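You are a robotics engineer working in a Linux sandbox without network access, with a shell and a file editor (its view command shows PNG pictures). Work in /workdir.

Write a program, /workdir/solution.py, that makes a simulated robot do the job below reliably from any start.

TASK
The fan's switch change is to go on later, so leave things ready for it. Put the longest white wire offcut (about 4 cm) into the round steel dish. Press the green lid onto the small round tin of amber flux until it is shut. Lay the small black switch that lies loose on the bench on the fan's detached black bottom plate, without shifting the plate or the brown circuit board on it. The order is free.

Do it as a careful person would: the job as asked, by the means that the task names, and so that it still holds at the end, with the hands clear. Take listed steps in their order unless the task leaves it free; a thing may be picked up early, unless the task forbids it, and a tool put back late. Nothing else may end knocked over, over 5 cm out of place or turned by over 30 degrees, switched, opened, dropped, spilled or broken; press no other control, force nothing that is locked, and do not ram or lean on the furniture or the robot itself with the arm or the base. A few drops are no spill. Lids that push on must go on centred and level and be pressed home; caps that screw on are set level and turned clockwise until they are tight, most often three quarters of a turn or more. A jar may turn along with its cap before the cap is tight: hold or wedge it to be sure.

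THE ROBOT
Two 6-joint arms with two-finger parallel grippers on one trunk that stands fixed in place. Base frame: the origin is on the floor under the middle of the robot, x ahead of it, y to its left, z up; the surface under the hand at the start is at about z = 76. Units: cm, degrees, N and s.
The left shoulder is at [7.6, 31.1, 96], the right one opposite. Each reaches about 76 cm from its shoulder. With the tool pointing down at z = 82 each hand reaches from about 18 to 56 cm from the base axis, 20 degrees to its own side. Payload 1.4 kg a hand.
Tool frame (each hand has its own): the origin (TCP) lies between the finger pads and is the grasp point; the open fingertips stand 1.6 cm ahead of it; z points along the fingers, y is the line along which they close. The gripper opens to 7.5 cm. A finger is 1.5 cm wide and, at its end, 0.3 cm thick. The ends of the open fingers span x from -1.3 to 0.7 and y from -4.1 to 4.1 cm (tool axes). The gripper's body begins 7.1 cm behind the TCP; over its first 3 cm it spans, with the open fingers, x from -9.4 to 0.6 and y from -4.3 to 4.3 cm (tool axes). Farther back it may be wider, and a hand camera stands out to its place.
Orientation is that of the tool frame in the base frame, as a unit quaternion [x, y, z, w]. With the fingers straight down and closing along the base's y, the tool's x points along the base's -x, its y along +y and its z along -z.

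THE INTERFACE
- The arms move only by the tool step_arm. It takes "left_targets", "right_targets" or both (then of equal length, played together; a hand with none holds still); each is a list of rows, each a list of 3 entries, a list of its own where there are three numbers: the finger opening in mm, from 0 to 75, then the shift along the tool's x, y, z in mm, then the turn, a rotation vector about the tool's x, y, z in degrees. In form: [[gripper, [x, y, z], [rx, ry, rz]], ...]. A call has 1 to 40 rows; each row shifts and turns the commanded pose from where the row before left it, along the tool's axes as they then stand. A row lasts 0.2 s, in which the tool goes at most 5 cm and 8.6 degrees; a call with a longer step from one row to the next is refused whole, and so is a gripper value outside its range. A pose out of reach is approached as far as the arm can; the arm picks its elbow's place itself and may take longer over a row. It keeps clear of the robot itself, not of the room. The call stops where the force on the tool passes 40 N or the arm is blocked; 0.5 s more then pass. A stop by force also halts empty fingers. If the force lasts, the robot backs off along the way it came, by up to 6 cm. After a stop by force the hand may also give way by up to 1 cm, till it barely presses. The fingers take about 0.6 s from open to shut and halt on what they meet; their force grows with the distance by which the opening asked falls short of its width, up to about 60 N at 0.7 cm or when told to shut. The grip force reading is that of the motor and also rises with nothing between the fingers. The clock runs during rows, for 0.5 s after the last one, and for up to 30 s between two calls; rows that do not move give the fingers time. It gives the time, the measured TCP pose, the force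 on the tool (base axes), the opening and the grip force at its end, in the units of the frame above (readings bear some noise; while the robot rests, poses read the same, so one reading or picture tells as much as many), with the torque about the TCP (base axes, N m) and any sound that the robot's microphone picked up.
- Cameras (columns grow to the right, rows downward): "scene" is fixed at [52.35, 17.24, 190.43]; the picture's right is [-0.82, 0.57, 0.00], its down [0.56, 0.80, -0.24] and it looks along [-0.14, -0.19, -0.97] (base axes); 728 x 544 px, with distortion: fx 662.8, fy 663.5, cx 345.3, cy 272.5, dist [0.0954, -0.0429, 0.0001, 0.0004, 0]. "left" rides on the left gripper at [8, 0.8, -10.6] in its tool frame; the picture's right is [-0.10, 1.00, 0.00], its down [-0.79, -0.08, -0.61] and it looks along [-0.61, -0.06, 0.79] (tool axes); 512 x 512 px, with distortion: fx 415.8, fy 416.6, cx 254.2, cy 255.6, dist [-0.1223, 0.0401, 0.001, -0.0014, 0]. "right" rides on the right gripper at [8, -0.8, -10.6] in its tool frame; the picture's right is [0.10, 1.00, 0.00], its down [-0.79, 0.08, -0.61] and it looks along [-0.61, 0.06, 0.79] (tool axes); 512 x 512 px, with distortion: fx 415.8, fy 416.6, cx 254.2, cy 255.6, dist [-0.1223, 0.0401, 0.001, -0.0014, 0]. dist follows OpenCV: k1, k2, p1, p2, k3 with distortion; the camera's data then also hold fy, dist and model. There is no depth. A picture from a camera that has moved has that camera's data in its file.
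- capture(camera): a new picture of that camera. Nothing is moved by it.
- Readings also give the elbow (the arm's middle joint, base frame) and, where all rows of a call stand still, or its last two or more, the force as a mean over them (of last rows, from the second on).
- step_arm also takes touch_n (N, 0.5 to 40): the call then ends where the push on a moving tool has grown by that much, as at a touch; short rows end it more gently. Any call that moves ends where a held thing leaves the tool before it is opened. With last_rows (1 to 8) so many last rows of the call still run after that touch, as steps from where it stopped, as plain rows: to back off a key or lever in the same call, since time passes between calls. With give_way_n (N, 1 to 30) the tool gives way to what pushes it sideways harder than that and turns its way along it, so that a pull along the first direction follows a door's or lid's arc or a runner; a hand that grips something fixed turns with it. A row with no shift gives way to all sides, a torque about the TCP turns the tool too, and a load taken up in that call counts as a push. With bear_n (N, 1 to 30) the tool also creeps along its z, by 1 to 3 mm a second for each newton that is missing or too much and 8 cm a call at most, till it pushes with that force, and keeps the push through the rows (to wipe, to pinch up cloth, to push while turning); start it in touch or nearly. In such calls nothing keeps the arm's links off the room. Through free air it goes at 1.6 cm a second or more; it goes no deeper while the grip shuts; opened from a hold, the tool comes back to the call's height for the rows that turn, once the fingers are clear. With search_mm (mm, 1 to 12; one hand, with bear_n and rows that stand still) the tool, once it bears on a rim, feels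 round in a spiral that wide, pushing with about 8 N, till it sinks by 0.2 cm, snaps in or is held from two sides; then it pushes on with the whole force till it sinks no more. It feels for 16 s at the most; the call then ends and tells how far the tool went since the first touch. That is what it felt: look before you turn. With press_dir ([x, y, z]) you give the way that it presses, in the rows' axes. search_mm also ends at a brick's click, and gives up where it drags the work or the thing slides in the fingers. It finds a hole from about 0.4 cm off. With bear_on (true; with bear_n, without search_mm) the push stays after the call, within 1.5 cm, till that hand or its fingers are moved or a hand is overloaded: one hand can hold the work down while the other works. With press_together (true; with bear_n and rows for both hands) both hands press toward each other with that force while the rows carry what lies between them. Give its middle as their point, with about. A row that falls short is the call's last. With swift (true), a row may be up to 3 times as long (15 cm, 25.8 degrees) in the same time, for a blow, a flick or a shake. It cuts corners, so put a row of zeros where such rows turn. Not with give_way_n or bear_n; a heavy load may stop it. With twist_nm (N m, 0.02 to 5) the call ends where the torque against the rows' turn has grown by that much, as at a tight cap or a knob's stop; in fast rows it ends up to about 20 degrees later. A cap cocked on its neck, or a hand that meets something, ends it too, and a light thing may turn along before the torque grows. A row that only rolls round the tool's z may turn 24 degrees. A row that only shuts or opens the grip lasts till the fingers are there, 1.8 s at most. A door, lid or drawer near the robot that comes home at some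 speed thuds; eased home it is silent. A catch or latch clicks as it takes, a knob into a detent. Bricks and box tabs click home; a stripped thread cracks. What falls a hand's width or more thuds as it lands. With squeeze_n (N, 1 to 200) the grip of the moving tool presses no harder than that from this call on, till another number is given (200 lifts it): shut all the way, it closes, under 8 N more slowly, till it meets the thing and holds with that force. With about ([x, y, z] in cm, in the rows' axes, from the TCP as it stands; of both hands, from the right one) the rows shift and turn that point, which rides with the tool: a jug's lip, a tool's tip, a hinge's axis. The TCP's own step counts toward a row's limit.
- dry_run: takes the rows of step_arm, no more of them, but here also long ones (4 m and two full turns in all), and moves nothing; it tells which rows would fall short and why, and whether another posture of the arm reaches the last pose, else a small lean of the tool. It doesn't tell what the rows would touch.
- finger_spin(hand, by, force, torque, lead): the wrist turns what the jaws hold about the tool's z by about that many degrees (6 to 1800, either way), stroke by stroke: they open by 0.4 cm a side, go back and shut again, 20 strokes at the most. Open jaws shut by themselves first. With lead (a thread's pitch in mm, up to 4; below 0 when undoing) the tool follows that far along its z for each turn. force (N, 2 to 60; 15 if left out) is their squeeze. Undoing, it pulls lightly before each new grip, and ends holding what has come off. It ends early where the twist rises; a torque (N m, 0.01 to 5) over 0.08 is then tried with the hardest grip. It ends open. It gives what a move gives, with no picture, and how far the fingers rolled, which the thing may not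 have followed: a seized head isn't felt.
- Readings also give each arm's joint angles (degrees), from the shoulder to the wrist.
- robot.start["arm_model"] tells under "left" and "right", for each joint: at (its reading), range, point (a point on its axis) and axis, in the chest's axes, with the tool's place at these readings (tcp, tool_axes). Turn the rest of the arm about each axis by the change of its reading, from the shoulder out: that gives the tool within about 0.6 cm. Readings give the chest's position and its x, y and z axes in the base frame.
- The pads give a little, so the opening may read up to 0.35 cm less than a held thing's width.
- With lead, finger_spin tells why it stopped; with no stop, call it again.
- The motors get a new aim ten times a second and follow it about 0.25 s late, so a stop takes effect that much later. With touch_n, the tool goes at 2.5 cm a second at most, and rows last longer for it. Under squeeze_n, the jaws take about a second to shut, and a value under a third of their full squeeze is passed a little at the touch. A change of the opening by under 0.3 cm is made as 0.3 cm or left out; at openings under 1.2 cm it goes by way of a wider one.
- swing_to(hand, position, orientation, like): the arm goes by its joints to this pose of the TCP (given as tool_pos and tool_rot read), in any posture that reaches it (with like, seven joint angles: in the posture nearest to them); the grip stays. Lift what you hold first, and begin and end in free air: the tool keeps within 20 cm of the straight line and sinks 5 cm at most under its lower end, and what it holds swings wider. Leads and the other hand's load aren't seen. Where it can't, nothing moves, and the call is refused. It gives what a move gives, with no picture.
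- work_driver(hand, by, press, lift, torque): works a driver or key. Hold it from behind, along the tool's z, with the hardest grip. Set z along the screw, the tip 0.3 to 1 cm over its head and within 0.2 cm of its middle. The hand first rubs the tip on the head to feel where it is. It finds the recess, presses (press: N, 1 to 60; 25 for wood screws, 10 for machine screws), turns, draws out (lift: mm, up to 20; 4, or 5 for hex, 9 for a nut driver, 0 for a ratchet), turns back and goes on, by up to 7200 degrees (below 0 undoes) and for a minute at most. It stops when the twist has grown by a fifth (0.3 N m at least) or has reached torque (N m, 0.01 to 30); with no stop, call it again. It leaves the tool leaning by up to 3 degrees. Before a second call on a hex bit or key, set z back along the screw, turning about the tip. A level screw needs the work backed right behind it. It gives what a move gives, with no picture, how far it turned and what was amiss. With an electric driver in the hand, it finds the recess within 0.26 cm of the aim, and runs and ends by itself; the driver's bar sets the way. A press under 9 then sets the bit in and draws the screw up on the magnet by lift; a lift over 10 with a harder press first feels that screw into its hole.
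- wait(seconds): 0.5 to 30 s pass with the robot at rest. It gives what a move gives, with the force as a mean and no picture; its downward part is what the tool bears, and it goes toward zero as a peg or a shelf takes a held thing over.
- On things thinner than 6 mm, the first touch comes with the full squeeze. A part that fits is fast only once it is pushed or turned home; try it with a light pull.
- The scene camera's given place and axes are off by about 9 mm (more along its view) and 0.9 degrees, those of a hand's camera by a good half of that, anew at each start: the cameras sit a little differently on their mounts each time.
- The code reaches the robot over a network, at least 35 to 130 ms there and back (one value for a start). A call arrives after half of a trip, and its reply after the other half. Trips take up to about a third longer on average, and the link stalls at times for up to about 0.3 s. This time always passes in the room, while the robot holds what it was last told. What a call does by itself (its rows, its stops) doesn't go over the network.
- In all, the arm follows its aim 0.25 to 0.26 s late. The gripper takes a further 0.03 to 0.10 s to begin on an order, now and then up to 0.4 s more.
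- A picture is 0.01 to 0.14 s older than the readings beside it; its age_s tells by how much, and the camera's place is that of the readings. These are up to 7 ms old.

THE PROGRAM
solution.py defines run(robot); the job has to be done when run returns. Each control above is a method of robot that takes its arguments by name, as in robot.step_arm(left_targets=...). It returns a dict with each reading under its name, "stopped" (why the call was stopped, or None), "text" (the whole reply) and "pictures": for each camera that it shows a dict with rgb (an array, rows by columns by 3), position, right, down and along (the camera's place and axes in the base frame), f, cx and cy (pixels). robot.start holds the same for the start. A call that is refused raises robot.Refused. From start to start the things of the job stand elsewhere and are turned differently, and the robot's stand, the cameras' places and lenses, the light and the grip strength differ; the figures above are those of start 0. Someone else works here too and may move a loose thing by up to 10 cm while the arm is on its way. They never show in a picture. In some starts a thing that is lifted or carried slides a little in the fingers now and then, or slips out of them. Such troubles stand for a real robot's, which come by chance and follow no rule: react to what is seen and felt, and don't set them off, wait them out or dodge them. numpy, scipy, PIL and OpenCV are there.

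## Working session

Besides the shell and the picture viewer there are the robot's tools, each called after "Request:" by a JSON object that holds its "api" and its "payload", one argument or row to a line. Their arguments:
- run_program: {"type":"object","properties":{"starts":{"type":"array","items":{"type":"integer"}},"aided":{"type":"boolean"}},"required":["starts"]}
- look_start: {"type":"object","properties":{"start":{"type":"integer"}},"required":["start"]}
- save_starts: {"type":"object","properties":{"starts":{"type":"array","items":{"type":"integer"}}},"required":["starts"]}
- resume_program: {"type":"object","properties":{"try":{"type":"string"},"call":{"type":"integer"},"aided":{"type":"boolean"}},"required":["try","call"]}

Start 0 reads:
time_s: 0.0
left_tool_pos: [25.76, 47.21, 99.18]
left_tool_rot: [-0.001, 1.0, 0.006, -0.002]
left_wrist_force: [0.5, -0.8, 0.0]
left_torque: [0.01, -0.03, 0.0]
left_gripper_width: 7.5
left_grasp_force: 0.1
left_joint angles: [-35.1, 5.1, 0.0, 96.6, 78.0, 90.7, -35.0]
left_elbow: [9.6, 32.48, 122.34]
right_tool_pos: [25.85, -8.49, 99.38]
right_tool_rot: [-0.002, 1.0, 0.005, 0.0]
right_wrist_force: [-0.6, 0.0, -0.3]
right_torque: [-0.02, 0.02, -0.03]
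right_gripper_width: 7.5
right_grasp_force: 0.1
right_joint angles: [41.4, 11.1, 0.0, 89.2, 79.3, 89.6, 41.2]
right_elbow: [11.3, -25.3, 121.89]
chest position: [0.01, 0.01, 95.99]
chest axes: [[1.0, 0.0, 0.0], [0.0, 1.0, 0.0], [0.0, 0.0, 1.0]]
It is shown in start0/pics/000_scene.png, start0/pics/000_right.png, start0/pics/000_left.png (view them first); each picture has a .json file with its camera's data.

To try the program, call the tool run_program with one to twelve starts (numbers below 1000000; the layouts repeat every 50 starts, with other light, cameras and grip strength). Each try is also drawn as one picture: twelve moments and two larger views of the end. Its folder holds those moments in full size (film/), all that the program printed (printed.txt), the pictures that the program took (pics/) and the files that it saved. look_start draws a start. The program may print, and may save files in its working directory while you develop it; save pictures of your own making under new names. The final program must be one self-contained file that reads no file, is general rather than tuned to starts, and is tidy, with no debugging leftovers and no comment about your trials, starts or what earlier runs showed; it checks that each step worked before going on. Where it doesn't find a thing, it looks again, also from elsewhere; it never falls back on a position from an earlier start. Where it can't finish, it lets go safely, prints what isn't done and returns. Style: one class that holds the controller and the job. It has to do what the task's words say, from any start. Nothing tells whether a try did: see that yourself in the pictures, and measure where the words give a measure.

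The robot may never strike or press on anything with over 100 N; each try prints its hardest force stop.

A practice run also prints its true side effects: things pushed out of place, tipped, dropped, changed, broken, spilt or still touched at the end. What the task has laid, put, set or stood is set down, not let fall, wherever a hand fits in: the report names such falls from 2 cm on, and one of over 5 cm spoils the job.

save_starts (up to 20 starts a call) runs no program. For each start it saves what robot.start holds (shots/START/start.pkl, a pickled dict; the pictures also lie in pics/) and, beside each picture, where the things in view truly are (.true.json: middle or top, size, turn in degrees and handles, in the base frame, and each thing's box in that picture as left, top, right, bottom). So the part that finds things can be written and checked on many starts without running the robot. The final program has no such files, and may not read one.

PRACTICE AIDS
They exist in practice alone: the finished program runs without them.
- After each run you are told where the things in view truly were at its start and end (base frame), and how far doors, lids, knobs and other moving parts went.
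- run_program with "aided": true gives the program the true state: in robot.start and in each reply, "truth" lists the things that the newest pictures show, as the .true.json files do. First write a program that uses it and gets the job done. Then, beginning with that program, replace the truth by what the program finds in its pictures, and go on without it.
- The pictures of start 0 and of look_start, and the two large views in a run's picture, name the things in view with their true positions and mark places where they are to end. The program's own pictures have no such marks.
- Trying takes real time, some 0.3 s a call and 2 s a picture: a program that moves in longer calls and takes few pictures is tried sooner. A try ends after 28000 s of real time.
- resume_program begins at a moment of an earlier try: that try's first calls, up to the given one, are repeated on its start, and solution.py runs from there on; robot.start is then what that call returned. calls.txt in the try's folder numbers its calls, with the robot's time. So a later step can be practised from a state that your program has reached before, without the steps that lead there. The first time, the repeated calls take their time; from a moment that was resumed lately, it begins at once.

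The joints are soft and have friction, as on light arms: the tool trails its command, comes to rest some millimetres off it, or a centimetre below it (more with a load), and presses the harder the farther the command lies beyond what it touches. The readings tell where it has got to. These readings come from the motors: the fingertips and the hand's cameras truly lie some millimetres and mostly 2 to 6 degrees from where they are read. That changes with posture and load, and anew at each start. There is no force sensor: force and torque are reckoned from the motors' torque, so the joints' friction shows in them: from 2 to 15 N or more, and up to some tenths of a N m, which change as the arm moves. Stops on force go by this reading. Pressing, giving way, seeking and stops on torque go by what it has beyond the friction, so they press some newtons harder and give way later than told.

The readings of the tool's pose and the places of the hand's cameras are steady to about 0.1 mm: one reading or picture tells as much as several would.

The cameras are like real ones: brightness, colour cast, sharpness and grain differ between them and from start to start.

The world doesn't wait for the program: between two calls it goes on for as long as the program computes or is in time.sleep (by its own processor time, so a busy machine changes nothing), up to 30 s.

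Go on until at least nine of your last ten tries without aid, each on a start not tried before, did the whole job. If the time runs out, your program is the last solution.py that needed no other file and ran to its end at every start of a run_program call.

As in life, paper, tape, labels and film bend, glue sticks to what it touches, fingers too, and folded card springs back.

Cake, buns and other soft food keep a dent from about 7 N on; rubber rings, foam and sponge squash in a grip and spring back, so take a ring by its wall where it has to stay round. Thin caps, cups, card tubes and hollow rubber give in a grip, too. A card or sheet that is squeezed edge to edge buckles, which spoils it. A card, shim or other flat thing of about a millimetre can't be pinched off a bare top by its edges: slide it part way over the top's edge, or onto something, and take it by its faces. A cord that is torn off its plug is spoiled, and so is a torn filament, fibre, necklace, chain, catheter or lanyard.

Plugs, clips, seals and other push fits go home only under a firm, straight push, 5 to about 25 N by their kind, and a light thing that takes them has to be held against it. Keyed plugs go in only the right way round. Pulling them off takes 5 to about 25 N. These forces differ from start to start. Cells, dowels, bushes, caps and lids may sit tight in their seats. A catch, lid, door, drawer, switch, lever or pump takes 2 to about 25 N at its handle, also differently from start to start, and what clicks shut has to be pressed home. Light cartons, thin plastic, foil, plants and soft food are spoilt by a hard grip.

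```bash
cd /workdir; ls -laR . | head -50; cat start0/pics/*.json; nproc; free -g; python3 -c "import cv2, scipy, numpy; print(cv2.__version__, scipy.__version__, numpy.__version__)"; pip list 2>/dev/null | head -50
```

```text
.:
total 16
drwxr-xr-x  4 agent agent 4096 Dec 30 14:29 .
drwxr-xr-x 22 root  root  4096 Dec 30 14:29 ..
drwxr-xr-x  2 agent agent 4096 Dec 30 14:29 pics
drwxr-xr-x  3 agent agent 4096 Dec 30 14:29 start0

./pics:
total 8
drwxr-xr-x 2 agent agent 4096 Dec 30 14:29 .
drwxr-xr-x 4 agent agent 4096 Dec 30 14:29 ..

./start0:
total 12
drwxr-xr-x 3 agent agent 4096 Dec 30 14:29 .
drwxr-xr-x 4 agent agent 4096 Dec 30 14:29 ..
drwxr-xr-x 2 agent agent 4096 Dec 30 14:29 pics

./start0/pics:
total 1360
drwxr-xr-x 2 agent agent   4096 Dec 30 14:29 .
drwxr-xr-x 3 agent agent   4096 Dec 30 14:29 ..
-rw-r--r-- 1 agent agent    275 Jan  1  1970 000_left.json
-rw-r--r-- 1 agent agent 320192 Jan  1  1970 000_left.png
-rw-r--r-- 1 agent agent    270 Jan  1  1970 000_right.json
-rw-r--r-- 1 agent agent 347851 Jan  1  1970 000_right.png
-rw-r--r-- 1 agent agent    271 Jan  1  1970 000_scene.json
-rw-r--r-- 1 agent agent 698165 Jan  1  1970 000_scene.png
{"position": [17.85, 47.82, 109.77], "right": [0.0957, 0.9953, 0.0144], "down": [0.7891, -0.0847, 0.6085], "along": [0.6069, -0.0468, -0.7934], "f": 415.8, "cx": 254.2, "cy": 255.6, "fy": 416.6, "dist": [-0.1223, 0.0401, 0.001, -0.0014, 0], "model": "radial", "age_s": 0.015}{"position": [17.97, -9.29, 110.01], "right": [-0.0999, 0.9949, 0.0117], "down": [0.7867, 0.0718, 0.613], "along": [0.6091, 0.0705, -0.79], "f": 415.8, "cx": 254.2, "cy": 255.6, "fy": 416.6, "dist": [-0.1223, 0.0401, 0.001, -0.0014, 0], "model": "radial", "age_s": 0.03}{"position": [52.35, 17.24, 190.43], "right": [-0.8193, 0.5733, 0.0], "down":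 [0.557, 0.796, -0.2368], "along": [-0.1358, -0.194, -0.9716], "f": 662.8, "cx": 345.3, "cy": 272.5, "fy": 663.5, "dist": [0.0954, -0.0429, 0.0001, 0.0004, 0], "model": "radial", "age_s": 0.031}2
               total        used        free      shared  buff/cache   available
Mem:               3           0           3           0           0           3
Swap:              0           0           0
4.12.0 1.16.1 2.3.5
```

View /workdir/start0/pics/000_scene.png

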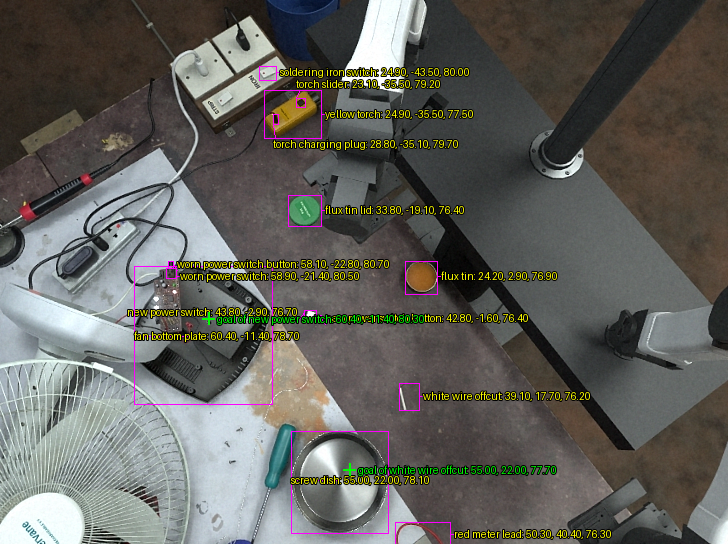

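View /workdir/start0/pics/000_right.png

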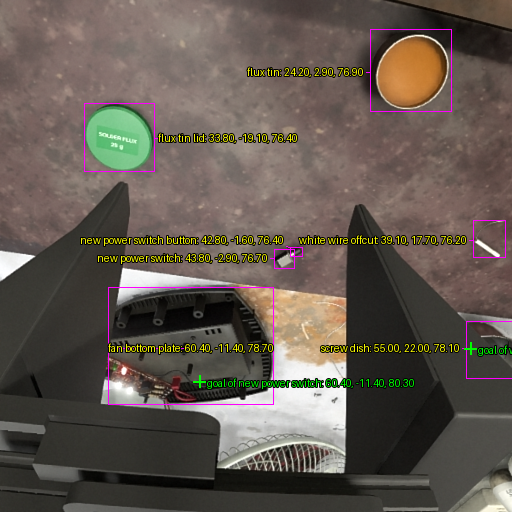

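View /workdir/start0/pics/000_left.png

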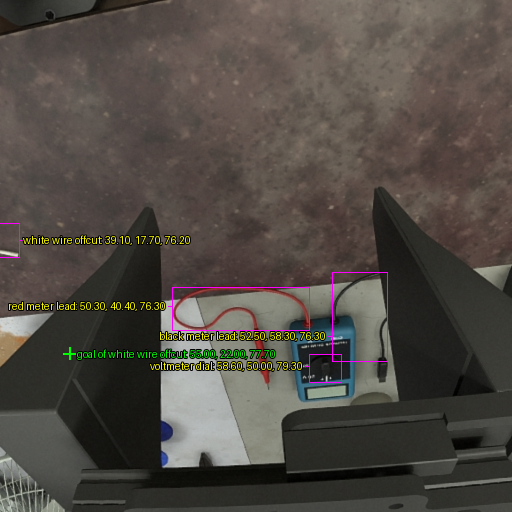

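Request:
{"api": "save_starts", "payload": {
  "starts": [0,1,2,3,4,5,6,7,8,9,10,11,12,13,14,15,16,17,18,19]
}}

```text
shots/0: start.pkl, pics/000_scene.true.json, pics/000_right.true.json, pics/000_left.true.json
shots/1: start.pkl, pics/000_scene.true.json, pics/000_right.true.json, pics/000_left.true.json
shots/2: start.pkl, pics/000_scene.true.json, pics/000_right.true.json, pics/000_left.true.json
shots/3: start.pkl, pics/000_scene.true.json, pics/000_right.true.json, pics/000_left.true.json
shots/4: start.pkl, pics/000_scene.true.json, pics/000_right.true.json, pics/000_left.true.json
shots/5: start.pkl, pics/000_scene.true.json, pics/000_right.true.json, pics/000_left.true.json
shots/6: start.pkl, pics/000_scene.true.json, pics/000_right.true.json, pics/000_left.true.json
shots/7: start.pkl, pics/000_scene.true.json, pics/000_right.true.json, pics/000_left.true.json
shots/8: start.pkl, pics/000_scene.true.json, pics/000_right.true.json, pics/000_left.true.json
shots/9: start.pkl, pics/000_scene.true.json, pics/000_right.true.json, pics/000_left.true.json
shots/10: start.pkl, pics/000_scene.true.json, pics/000_right.true.json, pics/000_left.true.json
shots/11: start.pkl, pics/000_scene.true.json, pics/000_right.true.json, pics/000_left.true.json
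shots/12: start.pkl, pics/000_scene.true.json, pics/000_right.true.json, pics/000_left.true.json
shots/13: start.pkl, pics/000_scene.true.json, pics/000_right.true.json, pics/000_left.true.json
shots/14: start.pkl, pics/000_scene.true.json, pics/000_right.true.json, pics/000_left.true.json
shots/15: start.pkl, pics/000_scene.true.json, pics/000_right.true.json, pics/000_left.true.json
shots/16: start.pkl, pics/000_scene.true.json, pics/000_right.true.json, pics/000_left.true.json
shots/17: start.pkl, pics/000_scene.true.json, pics/000_right.true.json, pics/000_left.true.json
shots/18: start.pkl, pics/000_scene.true.json, pics/000_right.true.json, pics/000_left.true.json
shots/19: start.pkl, pics/000_scene.true.json, pics/000_right.true.json, pics/000_left.true.json
```

```bash
cd /workdir; ls -la shots/0 shots/0/pics; cat shots/0/pics/000_scene.true.json; python3 -c "
import pickle
d=pickle.load(open('shots/0/start.pkl','rb'))
for k,v in d.items():
    if k=='pictures':
        for c,p in v.items(): print(c,{a:(b if a!='rgb' else b.shape) for a,b in p.items()})
    else: print(k,':',v)
"
```

```text
shots/0:
total 2716
drwxr-xr-x  3 agent agent    4096 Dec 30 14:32 .
drwxr-xr-x 22 agent agent    4096 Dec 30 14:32 ..
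drwxr-xr-x  2 agent agent    4096 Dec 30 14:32 pics
-rw-r--r--  1 agent agent 2765954 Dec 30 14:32 start.pkl

shots/0/pics:
total 1372
drwxr-xr-x 2 agent agent   4096 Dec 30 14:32 .
drwxr-xr-x 3 agent agent   4096 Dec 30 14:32 ..
-rw-r--r-- 1 agent agent    275 Jan  1  1970 000_left.json
-rw-r--r-- 1 agent agent 327612 Jan  1  1970 000_left.png
-rw-r--r-- 1 agent agent   2675 Jan  1  1970 000_left.true.json
-rw-r--r-- 1 agent agent    270 Jan  1  1970 000_right.json
-rw-r--r-- 1 agent agent 347422 Jan  1  1970 000_right.png
-rw-r--r-- 1 agent agent   2761 Jan  1  1970 000_right.true.json
-rw-r--r-- 1 agent agent    271 Jan  1  1970 000_scene.json
-rw-r--r-- 1 agent agent 694354 Jan  1  1970 000_scene.png
-rw-r--r-- 1 agent agent   2962 Jan  1  1970 000_scene.true.json
{"time_s": 0.0, "things": [{"name": "white wire offcut", "centre": [39.1, 17.7, 76.2], "size": [3.7, 0.4, 0.4], "yaw": -112.0, "tilt": 0, "foot_top_z": [76.0, 76.4], "box": [399, 383, 419, 410]}, {"name": "screw dish", "centre": [55.0, 22.0, 78.1], "size": [15.0, 14.6, 4.2], "yaw": -90.0, "tilt": 0, "foot_top_z": [76.0, 80.2], "box": [291, 431, 388, 533]}, {"name": "flux tin lid", "centre": [33.8, -19.1, 76.4], "size": [5.8, 5.8, 0.8], "yaw": 85.0, "tilt": 0, "foot_top_z": [76.0, 76.8], "box": [288, 195, 321, 226]}, {"name": "flux tin", "centre": [24.2, 2.9, 76.9], "size": [5.4, 5.4, 1.8], "yaw": 129.0, "tilt": 0, "foot_top_z": [76.0, 77.8], "box": [405, 261, 437, 294]}, {"name": "new power switch", "centre": [43.8, -2.9, 76.7], "size": [1.6, 1.4, 1.2], "yaw": 127.0, "tilt": 16, "foot_top_z": [75.9, 77.5], "box": [304, 310, 316, 320]}, {"name": "fan bottom plate", "centre": [60.4, -11.4, 78.7], "size": [20.8, 20.6, 5.4], "yaw": -68.0, "tilt": 0, "foot_top_z": [76.0, 81.4], "box": [134, 266, 272, 404]}, {"name":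 "new power switch button", "centre": [42.8, -1.6, 76.4], "handles": [[42.6, -1.3, 76.3]], "moves": "slides", "axis": [0.58, -0.77, 0.27], "now": -0.0, "shut_open": [0.0, 0.3], "box": [314, 315, 321, 320]}, {"name": "torch charging plug", "centre": [28.8, -35.1, 79.7], "size": [0.9, 0.9, 3.0], "yaw": -90.0, "tilt": 0, "foot_top_z": [78.2, 81.2], "box": [273, 114, 278, 124]}, {"name": "torch slider", "centre": [23.1, -35.5, 79.2], "handles": [[23.1, -35.5, 79.5]], "moves": "slides", "axis": [-1.0, 0.0, 0.0], "now": 0.0, "shut_open": [0.0, 0.7], "box": [296, 98, 305, 107]}, {"name": "red meter lead", "centre": [50.3, 40.4, 76.3], "corners": [[53.1, 48.5, 77.2], [50.0, 47.4, 76.2], [49.3, 34.1, 76.2], [52.5, 34.1, 76.2]], "top_z": 77.2, "box": [395, 522, 450, 558]}, {"name": "yellow torch", "centre": [24.9, -35.5, 77.5], "size": [4.0, 10.5, 3.0], "yaw": -90.0, "tilt": 0, "foot_top_z": [76.0, 79.0], "box": [264, 90, 321, 138]}, {"name": "black meter lead", "centre": [52.5, 58.3, 76.3], "corners": [[61.7, 57.5, 76.6], [53.2, 63.9, 76.2], [47.8, 60.4, 76.2], [52.0, 51.5, 76.7]], "top_z": 77.2}, {"name": "voltmeter dial", "centre": [58.6, 50.0, 79.3], "handles": [[58.6, 50.0, 79.7]], "moves": "turns", "axis": [0.0, 0.0, -1.0], "pivot": [58.6, 50.0, 78.8], "now": 0.0, "shut_open": [0.0, 90.0]}, {"name": "worn power switch button", "centre": [58.1, -22.8, 80.7], "handles": [[57.9, -23.2, 80.7]], "moves": "slides", "axis": [0.47, 0.88, 0.0], "now": -0.0, "shut_open": [0.0, 0.3], "box": [168, 261, 173, 268]}, {"name": "soldering iron switch", "centre": [24.9, -43.5, 80.0], "handles": [[24.9, -43.5, 80.3]], "moves": "turns", "axis": [0.0, 1.0, 0.0], "pivot": [25.0, -43.5, 79.8], "now": -12.0, "shut_open": [-12.0, 12.0], "box": [259, 66, 276, 80]}, {"name": "worn power switch", "centre":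 [58.9, -21.4, 80.5], "size": [1.6, 1.4, 1.2], "yaw": -118.0, "tilt": 0, "foot_top_z": [79.9, 81.1], "box": [166, 268, 176, 278]}]}stopped : None
text : time_s: 0.0
left_tool_pos: [25.76, 47.21, 99.18]
left_tool_rot: [-0.001, 1.0, 0.006, -0.002]
left_wrist_force: [0.5, -0.8, 0.0]
left_torque: [0.01, -0.03, 0.0]
left_gripper_width: 7.5
left_grasp_force: 0.1
left_joint angles: [-35.1, 5.1, 0.0, 96.6, 78.0, 90.7, -35.0]
left_elbow: [9.6, 32.48, 122.34]
right_tool_pos: [25.85, -8.49, 99.38]
right_tool_rot: [-0.002, 1.0, 0.005, 0.0]
right_wrist_force: [-0.6, 0.0, -0.3]
right_torque: [-0.02, 0.02, -0.03]
right_gripper_width: 7.5
right_grasp_force: 0.1
right_joint angles: [41.4, 11.1, 0.0, 89.2, 79.3, 89.6, 41.2]
right_elbow: [11.3, -25.3, 121.89]
chest position: [0.01, 0.01, 95.99]
chest axes: [[1.0, 0.0, 0.0], [0.0, 1.0, 0.0], [0.0, 0.0, 1.0]]
time_s : 0.0
left_tool_pos : [25.76, 47.21, 99.18]
left_tool_rot : [-0.001, 1.0, 0.006, -0.002]
left_wrist_force : [0.5, -0.8, 0.0]
left_torque : [0.01, -0.03, 0.0]
left_gripper_width : 7.5
left_grasp_force : 0.1
left_joint angles : [-35.1, 5.1, 0.0, 96.6, 78.0, 90.7, -35.0]
left_elbow : [9.6, 32.48, 122.34]
right_tool_pos : [25.85, -8.49, 99.38]
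right_tool_rot : [-0.002, 1.0, 0.005, 0.0]
right_wrist_force : [-0.6, 0.0, -0.3]
right_torque : [-0.02, 0.02, -0.03]
right_gripper_width : 7.5
right_grasp_force : 0.1
right_joint angles : [41.4, 11.1, 0.0, 89.2, 79.3, 89.6, 41.2]
right_elbow : [11.3, -25.3, 121.89]
chest position : [0.01, 0.01, 95.99]
chest axes : [[1.0, 0.0, 0.0], [0.0, 1.0, 0.0], [0.0, 0.0, 1.0]]
scene {'position': array([ 52.35,  17.24, 190.43]), 'right': array([-0.8193,  0.5733,  0.    ]), 'down': array([ 0.557 ,  0.796 , -0.2368]), 'along': array([-0.1358, -0.194 , -0.9716]), 'f': 662.8, 'cx': 345.3, 'cy': 272.5, 'fy': 663.5, 'dist': array([ 0.0954, -0.0429,  0.0001,  0.0004,  0.    ]), 'model': 'radial', 'age_s': 0.031, 'rgb': (544, 728, 3)}
right {'position': array([ 17.97,  -9.29, 110.01]), 'right': array([-0.0999,  0.9949,  0.0117]), 'down': array([0.7867, 0.0718, 0.613 ]), 'along': array([ 0.6091,  0.0705, -0.79  ]), 'f': 415.8, 'cx': 254.2, 'cy': 255.6, 'fy': 416.6, 'dist': array([-0.1223,  0.0401,  0.001 , -0.0014,  0.    ]), 'model': 'radial', 'age_s': 0.03, 'rgb': (512, 512, 3)}
left {'position': array([ 17.85,  47.82, 109.77]), 'right': array([0.0957, 0.9953, 0.0144]), 'down': array([ 0.7891, -0.0847,  0.6085]), 'along': array([ 0.6069, -0.0468, -0.7934]), 'f': 415.8, 'cx': 254.2, 'cy': 255.6, 'fy': 416.6, 'dist': array([-0.1223,  0.0401,  0.001 , -0.0014,  0.    ]), 'model': 'radial', 'age_s': 0.015, 'rgb': (512, 512, 3)}
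arm_model : {'left': {'at': [-35.07, 5.08, 0.0, 96.64, 77.99, 90.7, -34.96], 'range': [[-148.0, 173.0], [-88.0, 118.0], [0.0, 0.0], [2.0, 175.0], [-88.0, 88.0], [2.0, 178.0], [-118.0, 118.0]], 'point': [[6.0, 30.0, -4.09], [7.64, 31.15, 0.0], [7.64, 31.15, 0.0], [9.55, 32.49, 26.3], [30.18, 46.98, 27.2], [33.44, 49.27, 19.82], [30.2, 47.05, 16.27]], 'axis': [[0.0, 0.0, -1.0], [-0.5746, 0.8184, 0.0], [0.0, 0.0, 0.0], [-0.5746, 0.8184, 0.0], [-0.5746, 0.8184, 0.0], [0.8184, 0.5746, 0.0051], [0.0029, -0.013, 0.9999]], 'slides': [False, False, False, False, False, False, False], 'tcp': [25.76, 47.21, 3.18], 'tool_axes': [[-1.0, -0.0021, 0.0029], [-0.0021, 0.9999, 0.013], [-0.0029, 0.013, -0.9999]]}, 'right': {'at': [41.39, 11.12, 0.0, 89.21, 79.26, 89.6, 41.23], 'range': [[-148.0, 173.0], [-88.0, 118.0], [0.0, 0.0], [2.0, 175.0], [-88.0, 88.0], [2.0, 178.0], [-118.0, 118.0]], 'point': [[6.0, -30.0, -4.09], [7.5, -28.68, 0.0], [7.5, -28.68, 0.0], [11.32, -25.31, 25.9], [30.21, -8.66, 27.41], [33.21, -6.02, 20.04], [30.25, -8.59, 16.48]], 'axis': [[0.0, 0.0, 1.0], [-0.6612, 0.7502, 0.0], [0.0, 0.0, 0.0], [-0.6612, 0.7502, 0.0], [-0.6612, 0.7502, 0.0], [-0.7502, -0.6611, -0.007], [0.0006, 0.0099, -1.0]], 'slides': [False, False, False, False, False, False, False], 'tcp': [25.86, -8.48, 3.38], 'tool_axes': [[-1.0, -0.0029, -0.0006], [-0.0029, 0.9999, 0.0099], [0.0006, 0.0099, -1.0]]}}
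```

Request:
{"api": "save_starts", "payload": {
  "starts": [20,21,22,23,24,25,26,27,28,29,30,31,32,33,34,35,36,37,38,39]
}}

```text
shots/20: start.pkl, pics/000_scene.true.json, pics/000_right.true.json, pics/000_left.true.json
shots/21: start.pkl, pics/000_scene.true.json, pics/000_right.true.json, pics/000_left.true.json
shots/22: start.pkl, pics/000_scene.true.json, pics/000_right.true.json, pics/000_left.true.json
shots/23: start.pkl, pics/000_scene.true.json, pics/000_right.true.json, pics/000_left.true.json
shots/24: start.pkl, pics/000_scene.true.json, pics/000_right.true.json, pics/000_left.true.json
shots/25: start.pkl, pics/000_scene.true.json, pics/000_right.true.json, pics/000_left.true.json
shots/26: start.pkl, pics/000_scene.true.json, pics/000_right.true.json, pics/000_left.true.json
shots/27: start.pkl, pics/000_scene.true.json, pics/000_right.true.json, pics/000_left.true.json
shots/28: start.pkl, pics/000_scene.true.json, pics/000_right.true.json, pics/000_left.true.json
shots/29: start.pkl, pics/000_scene.true.json, pics/000_right.true.json, pics/000_left.true.json
shots/30: start.pkl, pics/000_scene.true.json, pics/000_right.true.json, pics/000_left.true.json
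shots/31: start.pkl, pics/000_scene.true.json, pics/000_right.true.json, pics/000_left.true.json
shots/32: start.pkl, pics/000_scene.true.json, pics/000_right.true.json, pics/000_left.true.json
shots/33: start.pkl, pics/000_scene.true.json, pics/000_right.true.json, pics/000_left.true.json
shots/34: start.pkl, pics/000_scene.true.json, pics/000_right.true.json, pics/000_left.true.json
shots/35: start.pkl, pics/000_scene.true.json, pics/000_right.true.json, pics/000_left.true.json
shots/36: start.pkl, pics/000_scene.true.json, pics/000_right.true.json, pics/000_left.true.json
shots/37: start.pkl, pics/000_scene.true.json, pics/000_right.true.json, pics/000_left.true.json
shots/38: start.pkl, pics/000_scene.true.json, pics/000_right.true.json, pics/000_left.true.json
shots/39: start.pkl, pics/000_scene.true.json, pics/000_right.true.json, pics/000_left.true.json
```

```bash
cd /workdir; cat > tab.py <<'E'
import json,glob,pickle,sys
import numpy as np
for s in sorted(int(x.split('/')[1]) for x in glob.glob('shots/*')):
    T={}
    for c in ['scene','left','right']:
        for t in json.load(open(f'shots/{s}/pics/000_{c}.true.json'))['things']: T.setdefault(t['name'],t)
    d=pickle.load(open(f'shots/{s}/start.pkl','rb'))
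    print(s,end=' ')
    for n in ['white wire offcut','screw dish','flux tin lid','flux tin','new power switch','fan bottom plate']:
        t=T.get(n)
        print('|',(t['centre'],int(t['yaw']),t['tilt']) if t else None,end=' ')
    print()
    print('     ',[T[n]['size'] if n in T else None for n in ['white wire offcut','screw dish','flux tin lid','flux tin','new power switch','fan bottom plate']], d['left_tool_pos'],d['right_tool_pos'],d['pictures']['scene']['position'])
E
python3 tab.py
```

```text
0 | ([39.1, 17.7, 76.2], -112, 0) | ([55.0, 22.0, 78.1], -90, 0) | ([33.8, -19.1, 76.4], 85, 0) | ([24.2, 2.9, 76.9], 129, 0) | ([43.8, -2.9, 76.7], 127, 16) | ([60.4, -11.4, 78.7], -68, 0) 
      [[3.7, 0.4, 0.4], [15.0, 14.6, 4.2], [5.8, 5.8, 0.8], [5.4, 5.4, 1.8], [1.6, 1.4, 1.2], [20.8, 20.6, 5.4]] [25.76, 47.21, 99.18] [25.85, -8.49, 99.38] [ 52.35  17.24 190.43]
1 | ([42.9, 23.7, 76.2], 22, 0) | ([55.0, 22.0, 78.1], -90, 0) | ([41.9, 6.0, 76.4], 96, 0) | ([27.7, -2.1, 76.9], 16, 0) | ([34.6, -23.9, 76.7], 133, 16) | ([60.4, -11.4, 78.7], -68, 0) 
      [[3.7, 0.4, 0.4], [15.0, 14.6, 4.2], [5.8, 5.8, 0.8], [5.4, 5.4, 1.8], [1.6, 1.4, 1.2], [20.8, 20.6, 5.4]] [29.12, 16.38, 99.35] [30.23, -13.73, 99.3] [ 61.26  30.48 177.44]
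2 | ([35.2, 15.5, 76.2], 28, 0) | ([55.0, 22.0, 78.1], -90, 0) | ([27.9, -5.2, 76.4], -35, 0) | ([29.1, 8.5, 76.9], -80, 0) | ([31.0, -14.7, 76.7], -24, 16) | ([60.4, -11.4, 78.7], -68, 0) 
      [[3.7, 0.4, 0.4], [15.0, 14.6, 4.2], [5.8, 5.8, 0.8], [5.4, 5.4, 1.8], [1.6, 1.4, 1.2], [20.8, 20.6, 5.4]] [29.95, 14.85, 102.14] [25.77, -8.81, 99.37] [ 63.66 -20.42 178.46]
3 | ([43.1, 5.4, 76.2], 165, 0) | ([55.0, 27.0, 78.1], -90, 0) | ([26.4, -7.2, 76.4], -38, 0) | ([32.0, 21.2, 76.9], -120, 0) | ([37.1, -9.4, 76.7], 15, 16) | ([60.4, -6.4, 78.7], -68, 0) 
      [[3.7, 0.4, 0.4], [15.0, 14.6, 4.2], [5.8, 5.8, 0.8], [5.4, 5.4, 1.8], [1.6, 1.4, 1.2], [20.8, 20.6, 5.4]] [32.61, 22.18, 99.34] [26.42, -7.16, 99.35] [ 59.18  -2.92 182.45]
4 | ([36.5, 5.1, 76.2], 66, 0) | ([55.0, 22.0, 78.1], -90, 0) | ([37.3, -1.2, 76.4], -94, 0) | ([37.5, 12.8, 76.9], 112, 0) | ([30.4, -4.3, 76.7], -113, 16) | ([60.4, -11.4, 78.7], -68, 0) 
      [[3.7, 0.4, 0.4], [15.0, 14.6, 4.2], [5.8, 5.8, 0.8], [5.4, 5.4, 1.8], [1.6, 1.4, 1.2], [20.8, 20.6, 5.4]] [29.86, 14.91, 99.36] [31.27, -11.79, 99.36] [ 20.97  -7.71 178.55]
5 | ([49.7, 21.5, 76.2], 131, 0) | ([60.0, 27.0, 78.1], -90, 0) | ([35.1, -14.2, 76.4], 58, 0) | ([32.1, 24.2, 76.9], -53, 0) | ([48.0, -18.7, 76.7], 152, 16) | ([65.4, -6.4, 78.7], -68, 0) 
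      [[3.7, 0.4, 0.4], [15.0, 14.6, 4.2], [5.8, 5.8, 0.8], [5.4, 5.4, 1.8], [1.6, 1.4, 1.2], [20.8, 20.6, 5.4]] [35.45, 22.62, 99.35] [26.28, -7.52, 99.35] [ 32.99 -18.04 181.16]
6 | ([44.6, 23.9, 76.2], -127, 0) | ([55.0, 27.0, 78.1], -90, 0) | ([23.9, -6.9, 76.4], -44, 0) | ([35.5, 9.3, 76.9], 51, 0) | ([36.6, -6.7, 76.7], 120, 16) | ([60.4, -6.4, 78.7], -68, 0) 
      [[3.7, 0.4, 0.4], [15.0, 14.6, 4.2], [5.8, 5.8, 0.8], [5.4, 5.4, 1.8], [1.6, 1.4, 1.2], [20.8, 20.6, 5.4]] [23.46, 49.17, 99.2] [26.53, -6.71, 102.02] [ 26.57  23.56 190.24]
7 | ([35.5, 17.1, 76.2], -73, 0) | ([55.0, 22.0, 78.1], -90, 0) | ([25.5, -12.8, 76.4], 66, 0) | ([22.8, 9.6, 76.9], -167, 0) | ([43.4, -24.7, 76.7], -101, 16) | ([60.4, -11.4, 78.7], -68, 0) 
      [[3.7, 0.4, 0.4], [15.0, 14.6, 4.2], [5.8, 5.8, 0.8], [5.4, 5.4, 1.8], [1.6, 1.4, 1.2], [20.8, 20.6, 5.4]] [24.85, 11.15, 102.63] [30.87, -12.99, 99.33] [ 35.91 -37.73 215.52]
8 | ([37.9, 16.5, 76.2], 38, 0) | ([55.0, 22.0, 78.1], -90, 0) | ([38.1, -20.7, 76.4], -6, 0) | ([31.3, 6.7, 76.9], -155, 0) | ([35.5, -12.5, 76.7], 169, 16) | ([60.4, -11.4, 78.7], -68, 0) 
      [[3.7, 0.4, 0.4], [15.0, 14.6, 4.2], [5.8, 5.8, 0.8], [5.4, 5.4, 1.8], [1.6, 1.4, 1.2], [20.8, 20.6, 5.4]] [30.13, 14.45, 99.37] [30.52, -13.08, 99.26] [ 70.32   3.96 178.53]
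9 | ([45.9, 12.1, 76.2], -80, 0) | ([55.0, 17.0, 78.1], -90, 0) | ([30.7, -11.7, 76.4], -54, 0) | ([30.2, 3.7, 76.9], 115, 0) | ([44.6, -29.5, 76.7], 32, 16) | ([60.4, -16.4, 78.7], -68, 0) 
      [[3.7, 0.4, 0.4], [15.0, 14.6, 4.2], [5.8, 5.8, 0.8], [5.4, 5.4, 1.8], [1.6, 1.4, 1.2], [20.8, 20.6, 5.4]] [27.65, 44.3, 98.99] [33.4, -21.08, 99.37] [ 39.35  17.31 189.61]
10 | ([38.8, 19.1, 76.2], 11, 0) | ([55.0, 27.0, 78.1], -90, 0) | ([27.5, 1.6, 76.4], -122, 0) | ([32.0, 18.8, 76.9], -90, 0) | ([36.7, -6.3, 76.7], -109, 16) | ([60.4, -6.4, 78.7], -68, 0) 
      [[3.7, 0.4, 0.4], [15.0, 14.6, 4.2], [5.8, 5.8, 0.8], [5.4, 5.4, 1.8], [1.6, 1.4, 1.2], [20.8, 20.6, 5.4]] [22.37, 50.09, 99.23] [26.25, -7.54, 99.34] [ 59.23  43.26 220.36]
11 | ([39.7, 16.9, 76.2], -147, 0) | ([55.0, 22.0, 78.1], -90, 0) | ([30.3, -14.8, 76.4], -31, 0) | ([39.5, 7.8, 76.9], -131, 0) | ([36.1, -5.5, 76.7], -56, 16) | ([60.4, -11.4, 78.7], -68, 0) 
      [[3.7, 0.4, 0.4], [15.0, 14.6, 4.2], [5.8, 5.8, 0.8], [5.4, 5.4, 1.8], [1.6, 1.4, 1.2], [20.8, 20.6, 5.4]] [29.53, 15.28, 99.36] [30.44, -13.36, 99.34] [ 50.84  13.64 218.16]
12 | ([44.4, 1.7, 76.2], -119, 0) | ([55.0, 22.0, 78.1], -90, 0) | ([36.4, -18.1, 76.4], 6, 0) | ([23.6, 13.6, 76.9], -114, 0) | ([40.1, -23.9, 76.7], 100, 16) | ([60.4, -11.4, 78.7], -68, 0) 
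      [[3.7, 0.4, 0.4], [15.0, 14.6, 4.2], [5.8, 5.8, 0.8], [5.4, 5.4, 1.8], [1.6, 1.4, 1.2], [20.8, 20.6, 5.4]] [26.33, 7.47, 99.35] [29.45, -15.52, 101.65] [ 45.66  13.74 185.55]
13 | ([35.2, 8.7, 76.2], 78, 0) | ([55.0, 17.0, 78.1], -90, 0) | ([32.4, -20.1, 76.4], -64, 0) | ([36.3, -4.8, 76.9], 28, 0) | ([44.5, -16.9, 76.7], -30, 16) | ([60.4, -16.4, 78.7], -68, 0) 
      [[3.7, 0.4, 0.4], [15.0, 14.6, 4.2], [5.8, 5.8, 0.8], [5.4, 5.4, 1.8], [1.6, 1.4, 1.2], [20.8, 20.6, 5.4]] [26.57, 5.74, 99.43] [30.15, -14.04, 99.33] [ 62.83  -0.79 180.53]
14 | ([35.8, 13.4, 76.2], -40, 0) | ([55.0, 22.0, 78.1], -90, 0) | ([26.8, -13.5, 76.4], 171, 0) | ([32.8, -3.7, 76.9], -55, 0) | ([42.0, -11.6, 76.7], 164, 16) | ([60.4, -11.4, 78.7], -68, 0) 
      [[3.7, 0.4, 0.4], [15.0, 14.6, 4.2], [5.8, 5.8, 0.8], [5.4, 5.4, 1.8], [1.6, 1.4, 1.2], [20.8, 20.6, 5.4]] [26.09, 7.74, 99.36] [29.0, -16.54, 99.34] [ 46.16   9.85 184.83]
15 | ([47.1, -1.5, 76.2], 120, 0) | ([60.0, 22.0, 78.1], -90, 0) | ([32.7, -5.1, 76.4], -169, 0) | ([46.8, 9.3, 76.9], 20, 0) | ([33.7, -18.6, 76.7], -162, 16) | ([65.4, -11.4, 78.7], -68, 0) 
      [[3.7, 0.4, 0.4], [15.0, 14.6, 4.2], [5.8, 5.8, 0.8], [5.4, 5.4, 1.8], [1.6, 1.4, 1.2], [20.8, 20.6, 5.4]] [30.99, 12.16, 99.41] [25.38, -9.39, 101.97] [ 60.82   4.22 183.45]
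16 | ([47.5, 5.9, 76.2], -93, 0) | ([55.0, 22.0, 78.1], -90, 0) | ([23.7, -10.3, 76.4], 169, 0) | ([35.2, 1.1, 76.9], -19, 0) | ([44.1, -13.9, 76.7], -152, 16) | ([60.4, -11.4, 78.7], -68, 0) 
      [[3.7, 0.4, 0.4], [15.0, 14.6, 4.2], [5.8, 5.8, 0.8], [5.4, 5.4, 1.8], [1.6, 1.4, 1.2], [20.8, 20.6, 5.4]] [26.57, 45.58, 99.14] [30.79, -12.49, 99.36] [ 40.96  23.28 190.93]
17 | ([43.0, 16.4, 76.2], -159, 0) | ([55.0, 22.0, 78.1], -90, 0) | ([40.5, -4.7, 76.4], 37, 0) | ([29.3, 1.5, 76.9], -48, 0) | ([29.5, -12.3, 76.7], 147, 16) | ([60.4, -11.4, 78.7], -68, 0) 
      [[3.7, 0.4, 0.4], [15.0, 14.6, 4.2], [5.8, 5.8, 0.8], [5.4, 5.4, 1.8], [1.6, 1.4, 1.2], [20.8, 20.6, 5.4]] [25.63, 47.28, 99.23] [26.37, -7.29, 99.38] [ 63.34  20.03 186.57]
18 | ([44.0, 12.1, 76.2], 154, 0) | ([55.0, 22.0, 78.1], -90, 0) | ([38.8, 2.9, 76.4], -7, 0) | ([25.2, -1.4, 76.9], -142, 0) | ([37.6, -20.8, 76.7], 102, 16) | ([60.4, -11.4, 78.7], -68, 0) 
      [[3.7, 0.4, 0.4], [15.0, 14.6, 4.2], [5.8, 5.8, 0.8], [5.4, 5.4, 1.8], [1.6, 1.4, 1.2], [20.8, 20.6, 5.4]] [26.06, 46.65, 99.2] [26.12, -7.97, 102.67] [ 54.68  27.25 188.43]
19 | ([51.3, 12.7, 76.2], 10, 0) | ([60.0, 22.0, 78.1], -90, 0) | ([44.8, -5.4, 76.4], -97, 0) | ([28.3, 0.0, 76.9], -119, 0) | ([40.2, -23.1, 76.7], -76, 16) | ([65.4, -11.4, 78.7], -68, 0) 
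      [[3.7, 0.4, 0.4], [15.0, 14.6, 4.2], [5.8, 5.8, 0.8], [5.4, 5.4, 1.8], [1.6, 1.4, 1.2], [20.8, 20.6, 5.4]] [26.57, 45.94, 99.16] [30.57, -13.2, 99.33] [ 63.57  15.35 189.1 ]
20 | ([41.5, 19.3, 76.2], 104, 0) | ([55.0, 22.0, 78.1], -90, 0) | ([37.3, 6.5, 76.4], -22, 0) | ([23.0, 9.6, 76.9], -78, 0) | ([28.0, -7.8, 76.7], 143, 16) | ([60.4, -11.4, 78.7], -68, 0) 
      [[3.7, 0.4, 0.4], [15.0, 14.6, 4.2], [5.8, 5.8, 0.8], [5.4, 5.4, 1.8], [1.6, 1.4, 1.2], [20.8, 20.6, 5.4]] [32.03, 23.07, 99.33] [26.17, -7.82, 99.33] [ 72.02  -5.24 179.24]
21 | ([43.7, 20.2, 76.2], 108, 0) | ([55.0, 22.0, 78.1], -90, 0) | ([30.4, -16.5, 76.4], -159, 0) | ([41.6, -6.3, 76.9], 25, 0) | ([34.1, -1.5, 76.7], 25, 16) | ([60.4, -11.4, 78.7], -68, 0) 
      [[3.7, 0.4, 0.4], [15.0, 14.6, 4.2], [5.8, 5.8, 0.8], [5.4, 5.4, 1.8], [1.6, 1.4, 1.2], [20.8, 20.6, 5.4]] [25.76, 46.54, 101.97] [30.98, -12.56, 99.39] [ 34.78  15.93 189.28]
22 | ([43.3, 18.7, 76.2], -48, 0) | ([55.0, 22.0, 78.1], -90, 0) | ([26.9, -11.1, 76.4], -48, 0) | ([31.9, 12.9, 76.9], 37, 0) | ([36.0, -13.8, 76.7], 125, 16) | ([60.4, -11.4, 78.7], -68, 0) 
      [[3.7, 0.4, 0.4], [15.0, 14.6, 4.2], [5.8, 5.8, 0.8], [5.4, 5.4, 1.8], [1.6, 1.4, 1.2], [20.8, 20.6, 5.4]] [30.56, 13.19, 99.42] [24.64, -11.29, 103.01] [ 54.36  38.55 214.  ]
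23 | ([43.8, 7.2, 76.2], 90, 0) | ([55.0, 27.0, 78.1], -90, 0) | ([23.6, -9.1, 76.4], 58, 0) | ([29.0, 25.4, 76.9], -24, 0) | ([39.3, -12.0, 76.7], -28, 16) | ([60.4, -6.4, 78.7], -68, 0) 
      [[3.7, 0.4, 0.4], [15.0, 14.6, 4.2], [5.8, 5.8, 0.8], [5.4, 5.4, 1.8], [1.6, 1.4, 1.2], [20.8, 20.6, 5.4]] [29.91, 14.49, 99.4] [31.25, -11.9, 99.35] [ 44.94  14.57 186.  ]
24 | ([50.3, 4.1, 76.2], 115, 0) | ([60.0, 17.0, 78.1], -90, 0) | ([33.2, -10.7, 76.4], 9, 0) | ([37.4, 5.5, 76.9], 16, 0) | ([41.0, -11.5, 76.7], 29, 16) | ([65.4, -16.4, 78.7], -68, 0) 
      [[3.7, 0.4, 0.4], [15.0, 14.6, 4.2], [5.8, 5.8, 0.8], [5.4, 5.4, 1.8], [1.6, 1.4, 1.2], [20.8, 20.6, 5.4]] [30.02, 14.25, 102.41] [31.01, -12.57, 99.32] [ 60.23  13.03 182.02]
25 | ([43.2, 4.2, 76.2], -72, 0) | ([55.0, 22.0, 78.1], -90, 0) | ([30.7, -13.9, 76.4], 132, 0) | ([27.8, -1.5, 76.9], 166, 0) | ([42.0, -3.4, 76.7], -84, 16) | ([60.4, -11.4, 78.7], -68, 0) 
      [[3.7, 0.4, 0.4], [15.0, 14.6, 4.2], [5.8, 5.8, 0.8], [5.4, 5.4, 1.8], [1.6, 1.4, 1.2], [20.8, 20.6, 5.4]] [24.73, 11.38, 103.3] [25.54, -8.97, 101.54] [ 60.96  -1.34 182.2 ]
26 | ([35.5, 10.3, 76.2], -160, 0) | ([55.0, 22.0, 78.1], -90, 0) | ([27.0, -18.4, 76.4], -121, 0) | ([35.9, 4.0, 76.9], -120, 0) | ([37.3, -16.3, 76.7], -76, 16) | ([60.4, -11.4, 78.7], -68, 0) 
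      [[3.7, 0.4, 0.4], [15.0, 14.6, 4.2], [5.8, 5.8, 0.8], [5.4, 5.4, 1.8], [1.6, 1.4, 1.2], [20.8, 20.6, 5.4]] [26.28, 7.58, 99.33] [30.19, -13.83, 99.36] [ 33.48  26.63 182.01]
27 | ([42.5, 23.5, 76.2], -121, 0) | ([60.0, 27.0, 78.1], -90, 0) | ([38.0, -0.6, 76.4], -100, 0) | ([50.4, 15.2, 76.9], -99, 0) | ([35.6, -8.7, 76.7], -133, 16) | ([65.4, -6.4, 78.7], -68, 0) 
      [[3.7, 0.4, 0.4], [15.0, 14.6, 4.2], [5.8, 5.8, 0.8], [5.4, 5.4, 1.8], [1.6, 1.4, 1.2], [20.8, 20.6, 5.4]] [23.07, 49.25, 102.67] [27.09, -4.13, 99.3] [ 51.79  -0.97 186.3 ]
28 | ([36.4, 12.8, 76.2], -11, 0) | ([55.0, 22.0, 78.1], -90, 0) | ([31.7, -11.3, 76.4], 4, 0) | ([26.2, 17.3, 76.9], -70, 0) | ([34.3, -1.2, 76.7], -124, 16) | ([60.4, -11.4, 78.7], -68, 0) 
      [[3.7, 0.4, 0.4], [15.0, 14.6, 4.2], [5.8, 5.8, 0.8], [5.4, 5.4, 1.8], [1.6, 1.4, 1.2], [20.8, 20.6, 5.4]] [24.96, 11.36, 102.06] [31.12, -12.38, 99.38] [ 57.08  17.52 182.28]
29 | ([44.0, 20.4, 76.2], -110, 0) | ([55.0, 27.0, 78.1], -90, 0) | ([26.5, -2.4, 76.4], 91, 0) | ([37.8, 20.4, 76.9], 82, 0) | ([41.0, -14.0, 76.7], 122, 16) | ([60.4, -6.4, 78.7], -68, 0) 
      [[3.7, 0.4, 0.4], [15.0, 14.6, 4.2], [5.8, 5.8, 0.8], [5.4, 5.4, 1.8], [1.6, 1.4, 1.2], [20.8, 20.6, 5.4]] [23.25, 49.4, 102.21] [26.65, -5.54, 99.32] [ 59.05  24.08 187.57]
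30 | ([45.3, 8.3, 76.2], 139, 0) | ([55.0, 22.0, 78.1], -90, 0) | ([26.6, -15.0, 76.4], -104, 0) | ([35.6, 19.3, 76.9], 32, 0) | ([32.8, -1.7, 76.7], 83, 16) | ([60.4, -11.4, 78.7], -68, 0) 
      [[3.7, 0.4, 0.4], [15.0, 14.6, 4.2], [5.8, 5.8, 0.8], [5.4, 5.4, 1.8], [1.6, 1.4, 1.2], [20.8, 20.6, 5.4]] [25.37, 10.24, 103.22] [26.53, -5.91, 99.42] [ 52.23  -7.18 183.92]
31 | ([42.3, 10.5, 76.2], 93, 0) | ([60.0, 27.0, 78.1], -90, 0) | ([42.7, 3.6, 76.4], -166, 0) | ([39.4, 26.5, 76.9], -175, 0) | ([34.1, -8.3, 76.7], 33, 16) | ([65.4, -6.4, 78.7], -68, 0) 
      [[3.7, 0.4, 0.4], [15.0, 14.6, 4.2], [5.8, 5.8, 0.8], [5.4, 5.4, 1.8], [1.6, 1.4, 1.2], [20.8, 20.6, 5.4]] [32.61, 21.68, 99.29] [26.4, -7.0, 99.35] [ 64.68  15.29 180.33]
32 | ([42.8, 27.8, 76.2], -103, 0) | ([55.0, 27.0, 78.1], -90, 0) | ([28.7, -3.7, 76.4], -73, 0) | ([34.1, 7.8, 76.9], 39, 0) | ([37.2, -2.0, 76.7], -81, 16) | ([60.4, -6.4, 78.7], -68, 0) 
      [[3.7, 0.4, 0.4], [15.0, 14.6, 4.2], [5.8, 5.8, 0.8], [5.4, 5.4, 1.8], [1.6, 1.4, 1.2], [20.8, 20.6, 5.4]] [32.19, 23.11, 101.52] [26.86, -4.33, 99.4] [ 24.61  35.9  215.46]
33 | ([43.5, -2.9, 76.2], 49, 0) | ([55.0, 22.0, 78.1], -90, 0) | ([40.5, -19.7, 76.4], -88, 0) | ([39.5, 19.8, 76.9], -143, 0) | ([27.6, -15.6, 76.7], 10, 16) | ([60.4, -11.4, 78.7], -68, 0) 
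      [[3.7, 0.4, 0.4], [15.0, 14.6, 4.2], [5.8, 5.8, 0.8], [5.4, 5.4, 1.8], [1.6, 1.4, 1.2], [20.8, 20.6, 5.4]] [30.58, 13.11, 99.36] [30.18, -13.94, 99.32] [ 64.38  27.17 174.68]
34 | ([47.5, 15.0, 76.2], -93, 0) | ([60.0, 17.0, 78.1], -90, 0) | ([38.3, -18.4, 76.4], -82, 0) | ([43.6, -1.5, 76.9], -113, 0) | ([47.7, -15.4, 76.7], 45, 16) | ([65.4, -16.4, 78.7], -68, 0) 
      [[3.7, 0.4, 0.4], [15.0, 14.6, 4.2], [5.8, 5.8, 0.8], [5.4, 5.4, 1.8], [1.6, 1.4, 1.2], [20.8, 20.6, 5.4]] [27.11, 44.73, 99.18] [29.57, -15.56, 99.31] [ 22.58  34.29 182.62]
35 | ([42.2, 4.0, 76.2], -158, 0) | ([55.0, 27.0, 78.1], -90, 0) | ([32.3, -15.7, 76.4], 79, 0) | ([38.0, 12.7, 76.9], 48, 0) | ([43.0, -4.8, 76.7], -14, 16) | ([60.4, -6.4, 78.7], -68, 0) 
      [[3.7, 0.4, 0.4], [15.0, 14.6, 4.2], [5.8, 5.8, 0.8], [5.4, 5.4, 1.8], [1.6, 1.4, 1.2], [20.8, 20.6, 5.4]] [29.35, 15.74, 99.31] [30.47, -13.71, 99.33] [ 58.03  38.76 175.82]
36 | ([41.5, 18.2, 76.2], -14, 0) | ([60.0, 22.0, 78.1], -90, 0) | ([33.2, -11.2, 76.4], -87, 0) | ([45.2, 3.8, 76.9], 6, 0) | ([34.0, -17.2, 76.7], -31, 16) | ([65.4, -11.4, 78.7], -68, 0) 
      [[3.7, 0.4, 0.4], [15.0, 14.6, 4.2], [5.8, 5.8, 0.8], [5.4, 5.4, 1.8], [1.6, 1.4, 1.2], [20.8, 20.6, 5.4]] [25.78, 46.35, 99.11] [30.55, -13.19, 99.33] [ 76.27  15.78 184.54]
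37 | ([37.9, 11.4, 76.2], -177, 0) | ([55.0, 27.0, 78.1], -90, 0) | ([27.0, -7.0, 76.4], -44, 0) | ([29.6, 8.8, 76.9], -50, 0) | ([36.4, -22.9, 76.7], -173, 16) | ([60.4, -6.4, 78.7], -68, 0) 
      [[3.7, 0.4, 0.4], [15.0, 14.6, 4.2], [5.8, 5.8, 0.8], [5.4, 5.4, 1.8], [1.6, 1.4, 1.2], [20.8, 20.6, 5.4]] [25.48, 9.52, 102.3] [31.42, -11.45, 99.36] [ 58.62   4.51 181.94]
38 | ([35.8, 8.4, 76.2], 39, 0) | ([55.0, 22.0, 78.1], -90, 0) | ([26.5, -15.6, 76.4], 35, 0) | ([35.0, 15.7, 76.9], 175, 0) | ([38.9, -11.9, 76.7], -31, 16) | ([60.4, -11.4, 78.7], -68, 0) 
      [[3.7, 0.4, 0.4], [15.0, 14.6, 4.2], [5.8, 5.8, 0.8], [5.4, 5.4, 1.8], [1.6, 1.4, 1.2], [20.8, 20.6, 5.4]] [25.66, 46.67, 102.32] [25.99, -8.53, 99.35] [ 32.52  31.95 188.9 ]
39 | ([37.3, 18.8, 76.2], -12, 0) | ([55.0, 27.0, 78.1], -90, 0) | ([35.2, 5.3, 76.4], -177, 0) | ([26.9, 24.4, 76.9], 81, 0) | ([44.2, 2.4, 76.7], 178, 16) | ([60.4, -6.4, 78.7], -68, 0) 
      [[3.7, 0.4, 0.4], [15.0, 14.6, 4.2], [5.8, 5.8, 0.8], [5.4, 5.4, 1.8], [1.6, 1.4, 1.2], [20.8, 20.6, 5.4]] [27.47, 19.16, 101.98] [27.3, -1.13, 99.39] [ 51.89  24.43 182.47]
```

```bash
cd /workdir; mkdir -p v; cat > mont.py <<'E'
import sys,cv2,numpy as np
def mont(files,cols,out,scale=1.0):
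    ims=[cv2.imread(f) if isinstance(f,str) else f for f in files]
    ims=[cv2.resize(i,None,fx=scale,fy=scale,interpolation=cv2.INTER_AREA if scale<1 else cv2.INTER_CUBIC) for i in ims]
    h=max(i.shape[0] for i in ims);w=max(i.shape[1] for i in ims)
    rows=(len(ims)+cols-1)//cols
    M=np.zeros((rows*h,cols*w,3),np.uint8)
    for k,i in enumerate(ims):
        r,c=divmod(k,cols);M[r*h:r*h+i.shape[0],c*w:c*w+i.shape[1]]=i
    cv2.imwrite(out,M)
if __name__=='__main__':
    mont(sys.argv[4:],int(sys.argv[1]),sys.argv[3],float(sys.argv[2]))
E
python3 mont.py 2 1 v/a.png shots/{0,1,2,3}/pics/000_scene.png; python3 mont.py 2 1 v/b.png shots/{4,5,7,10}/pics/000_scene.png
```

```text
(no output)
```

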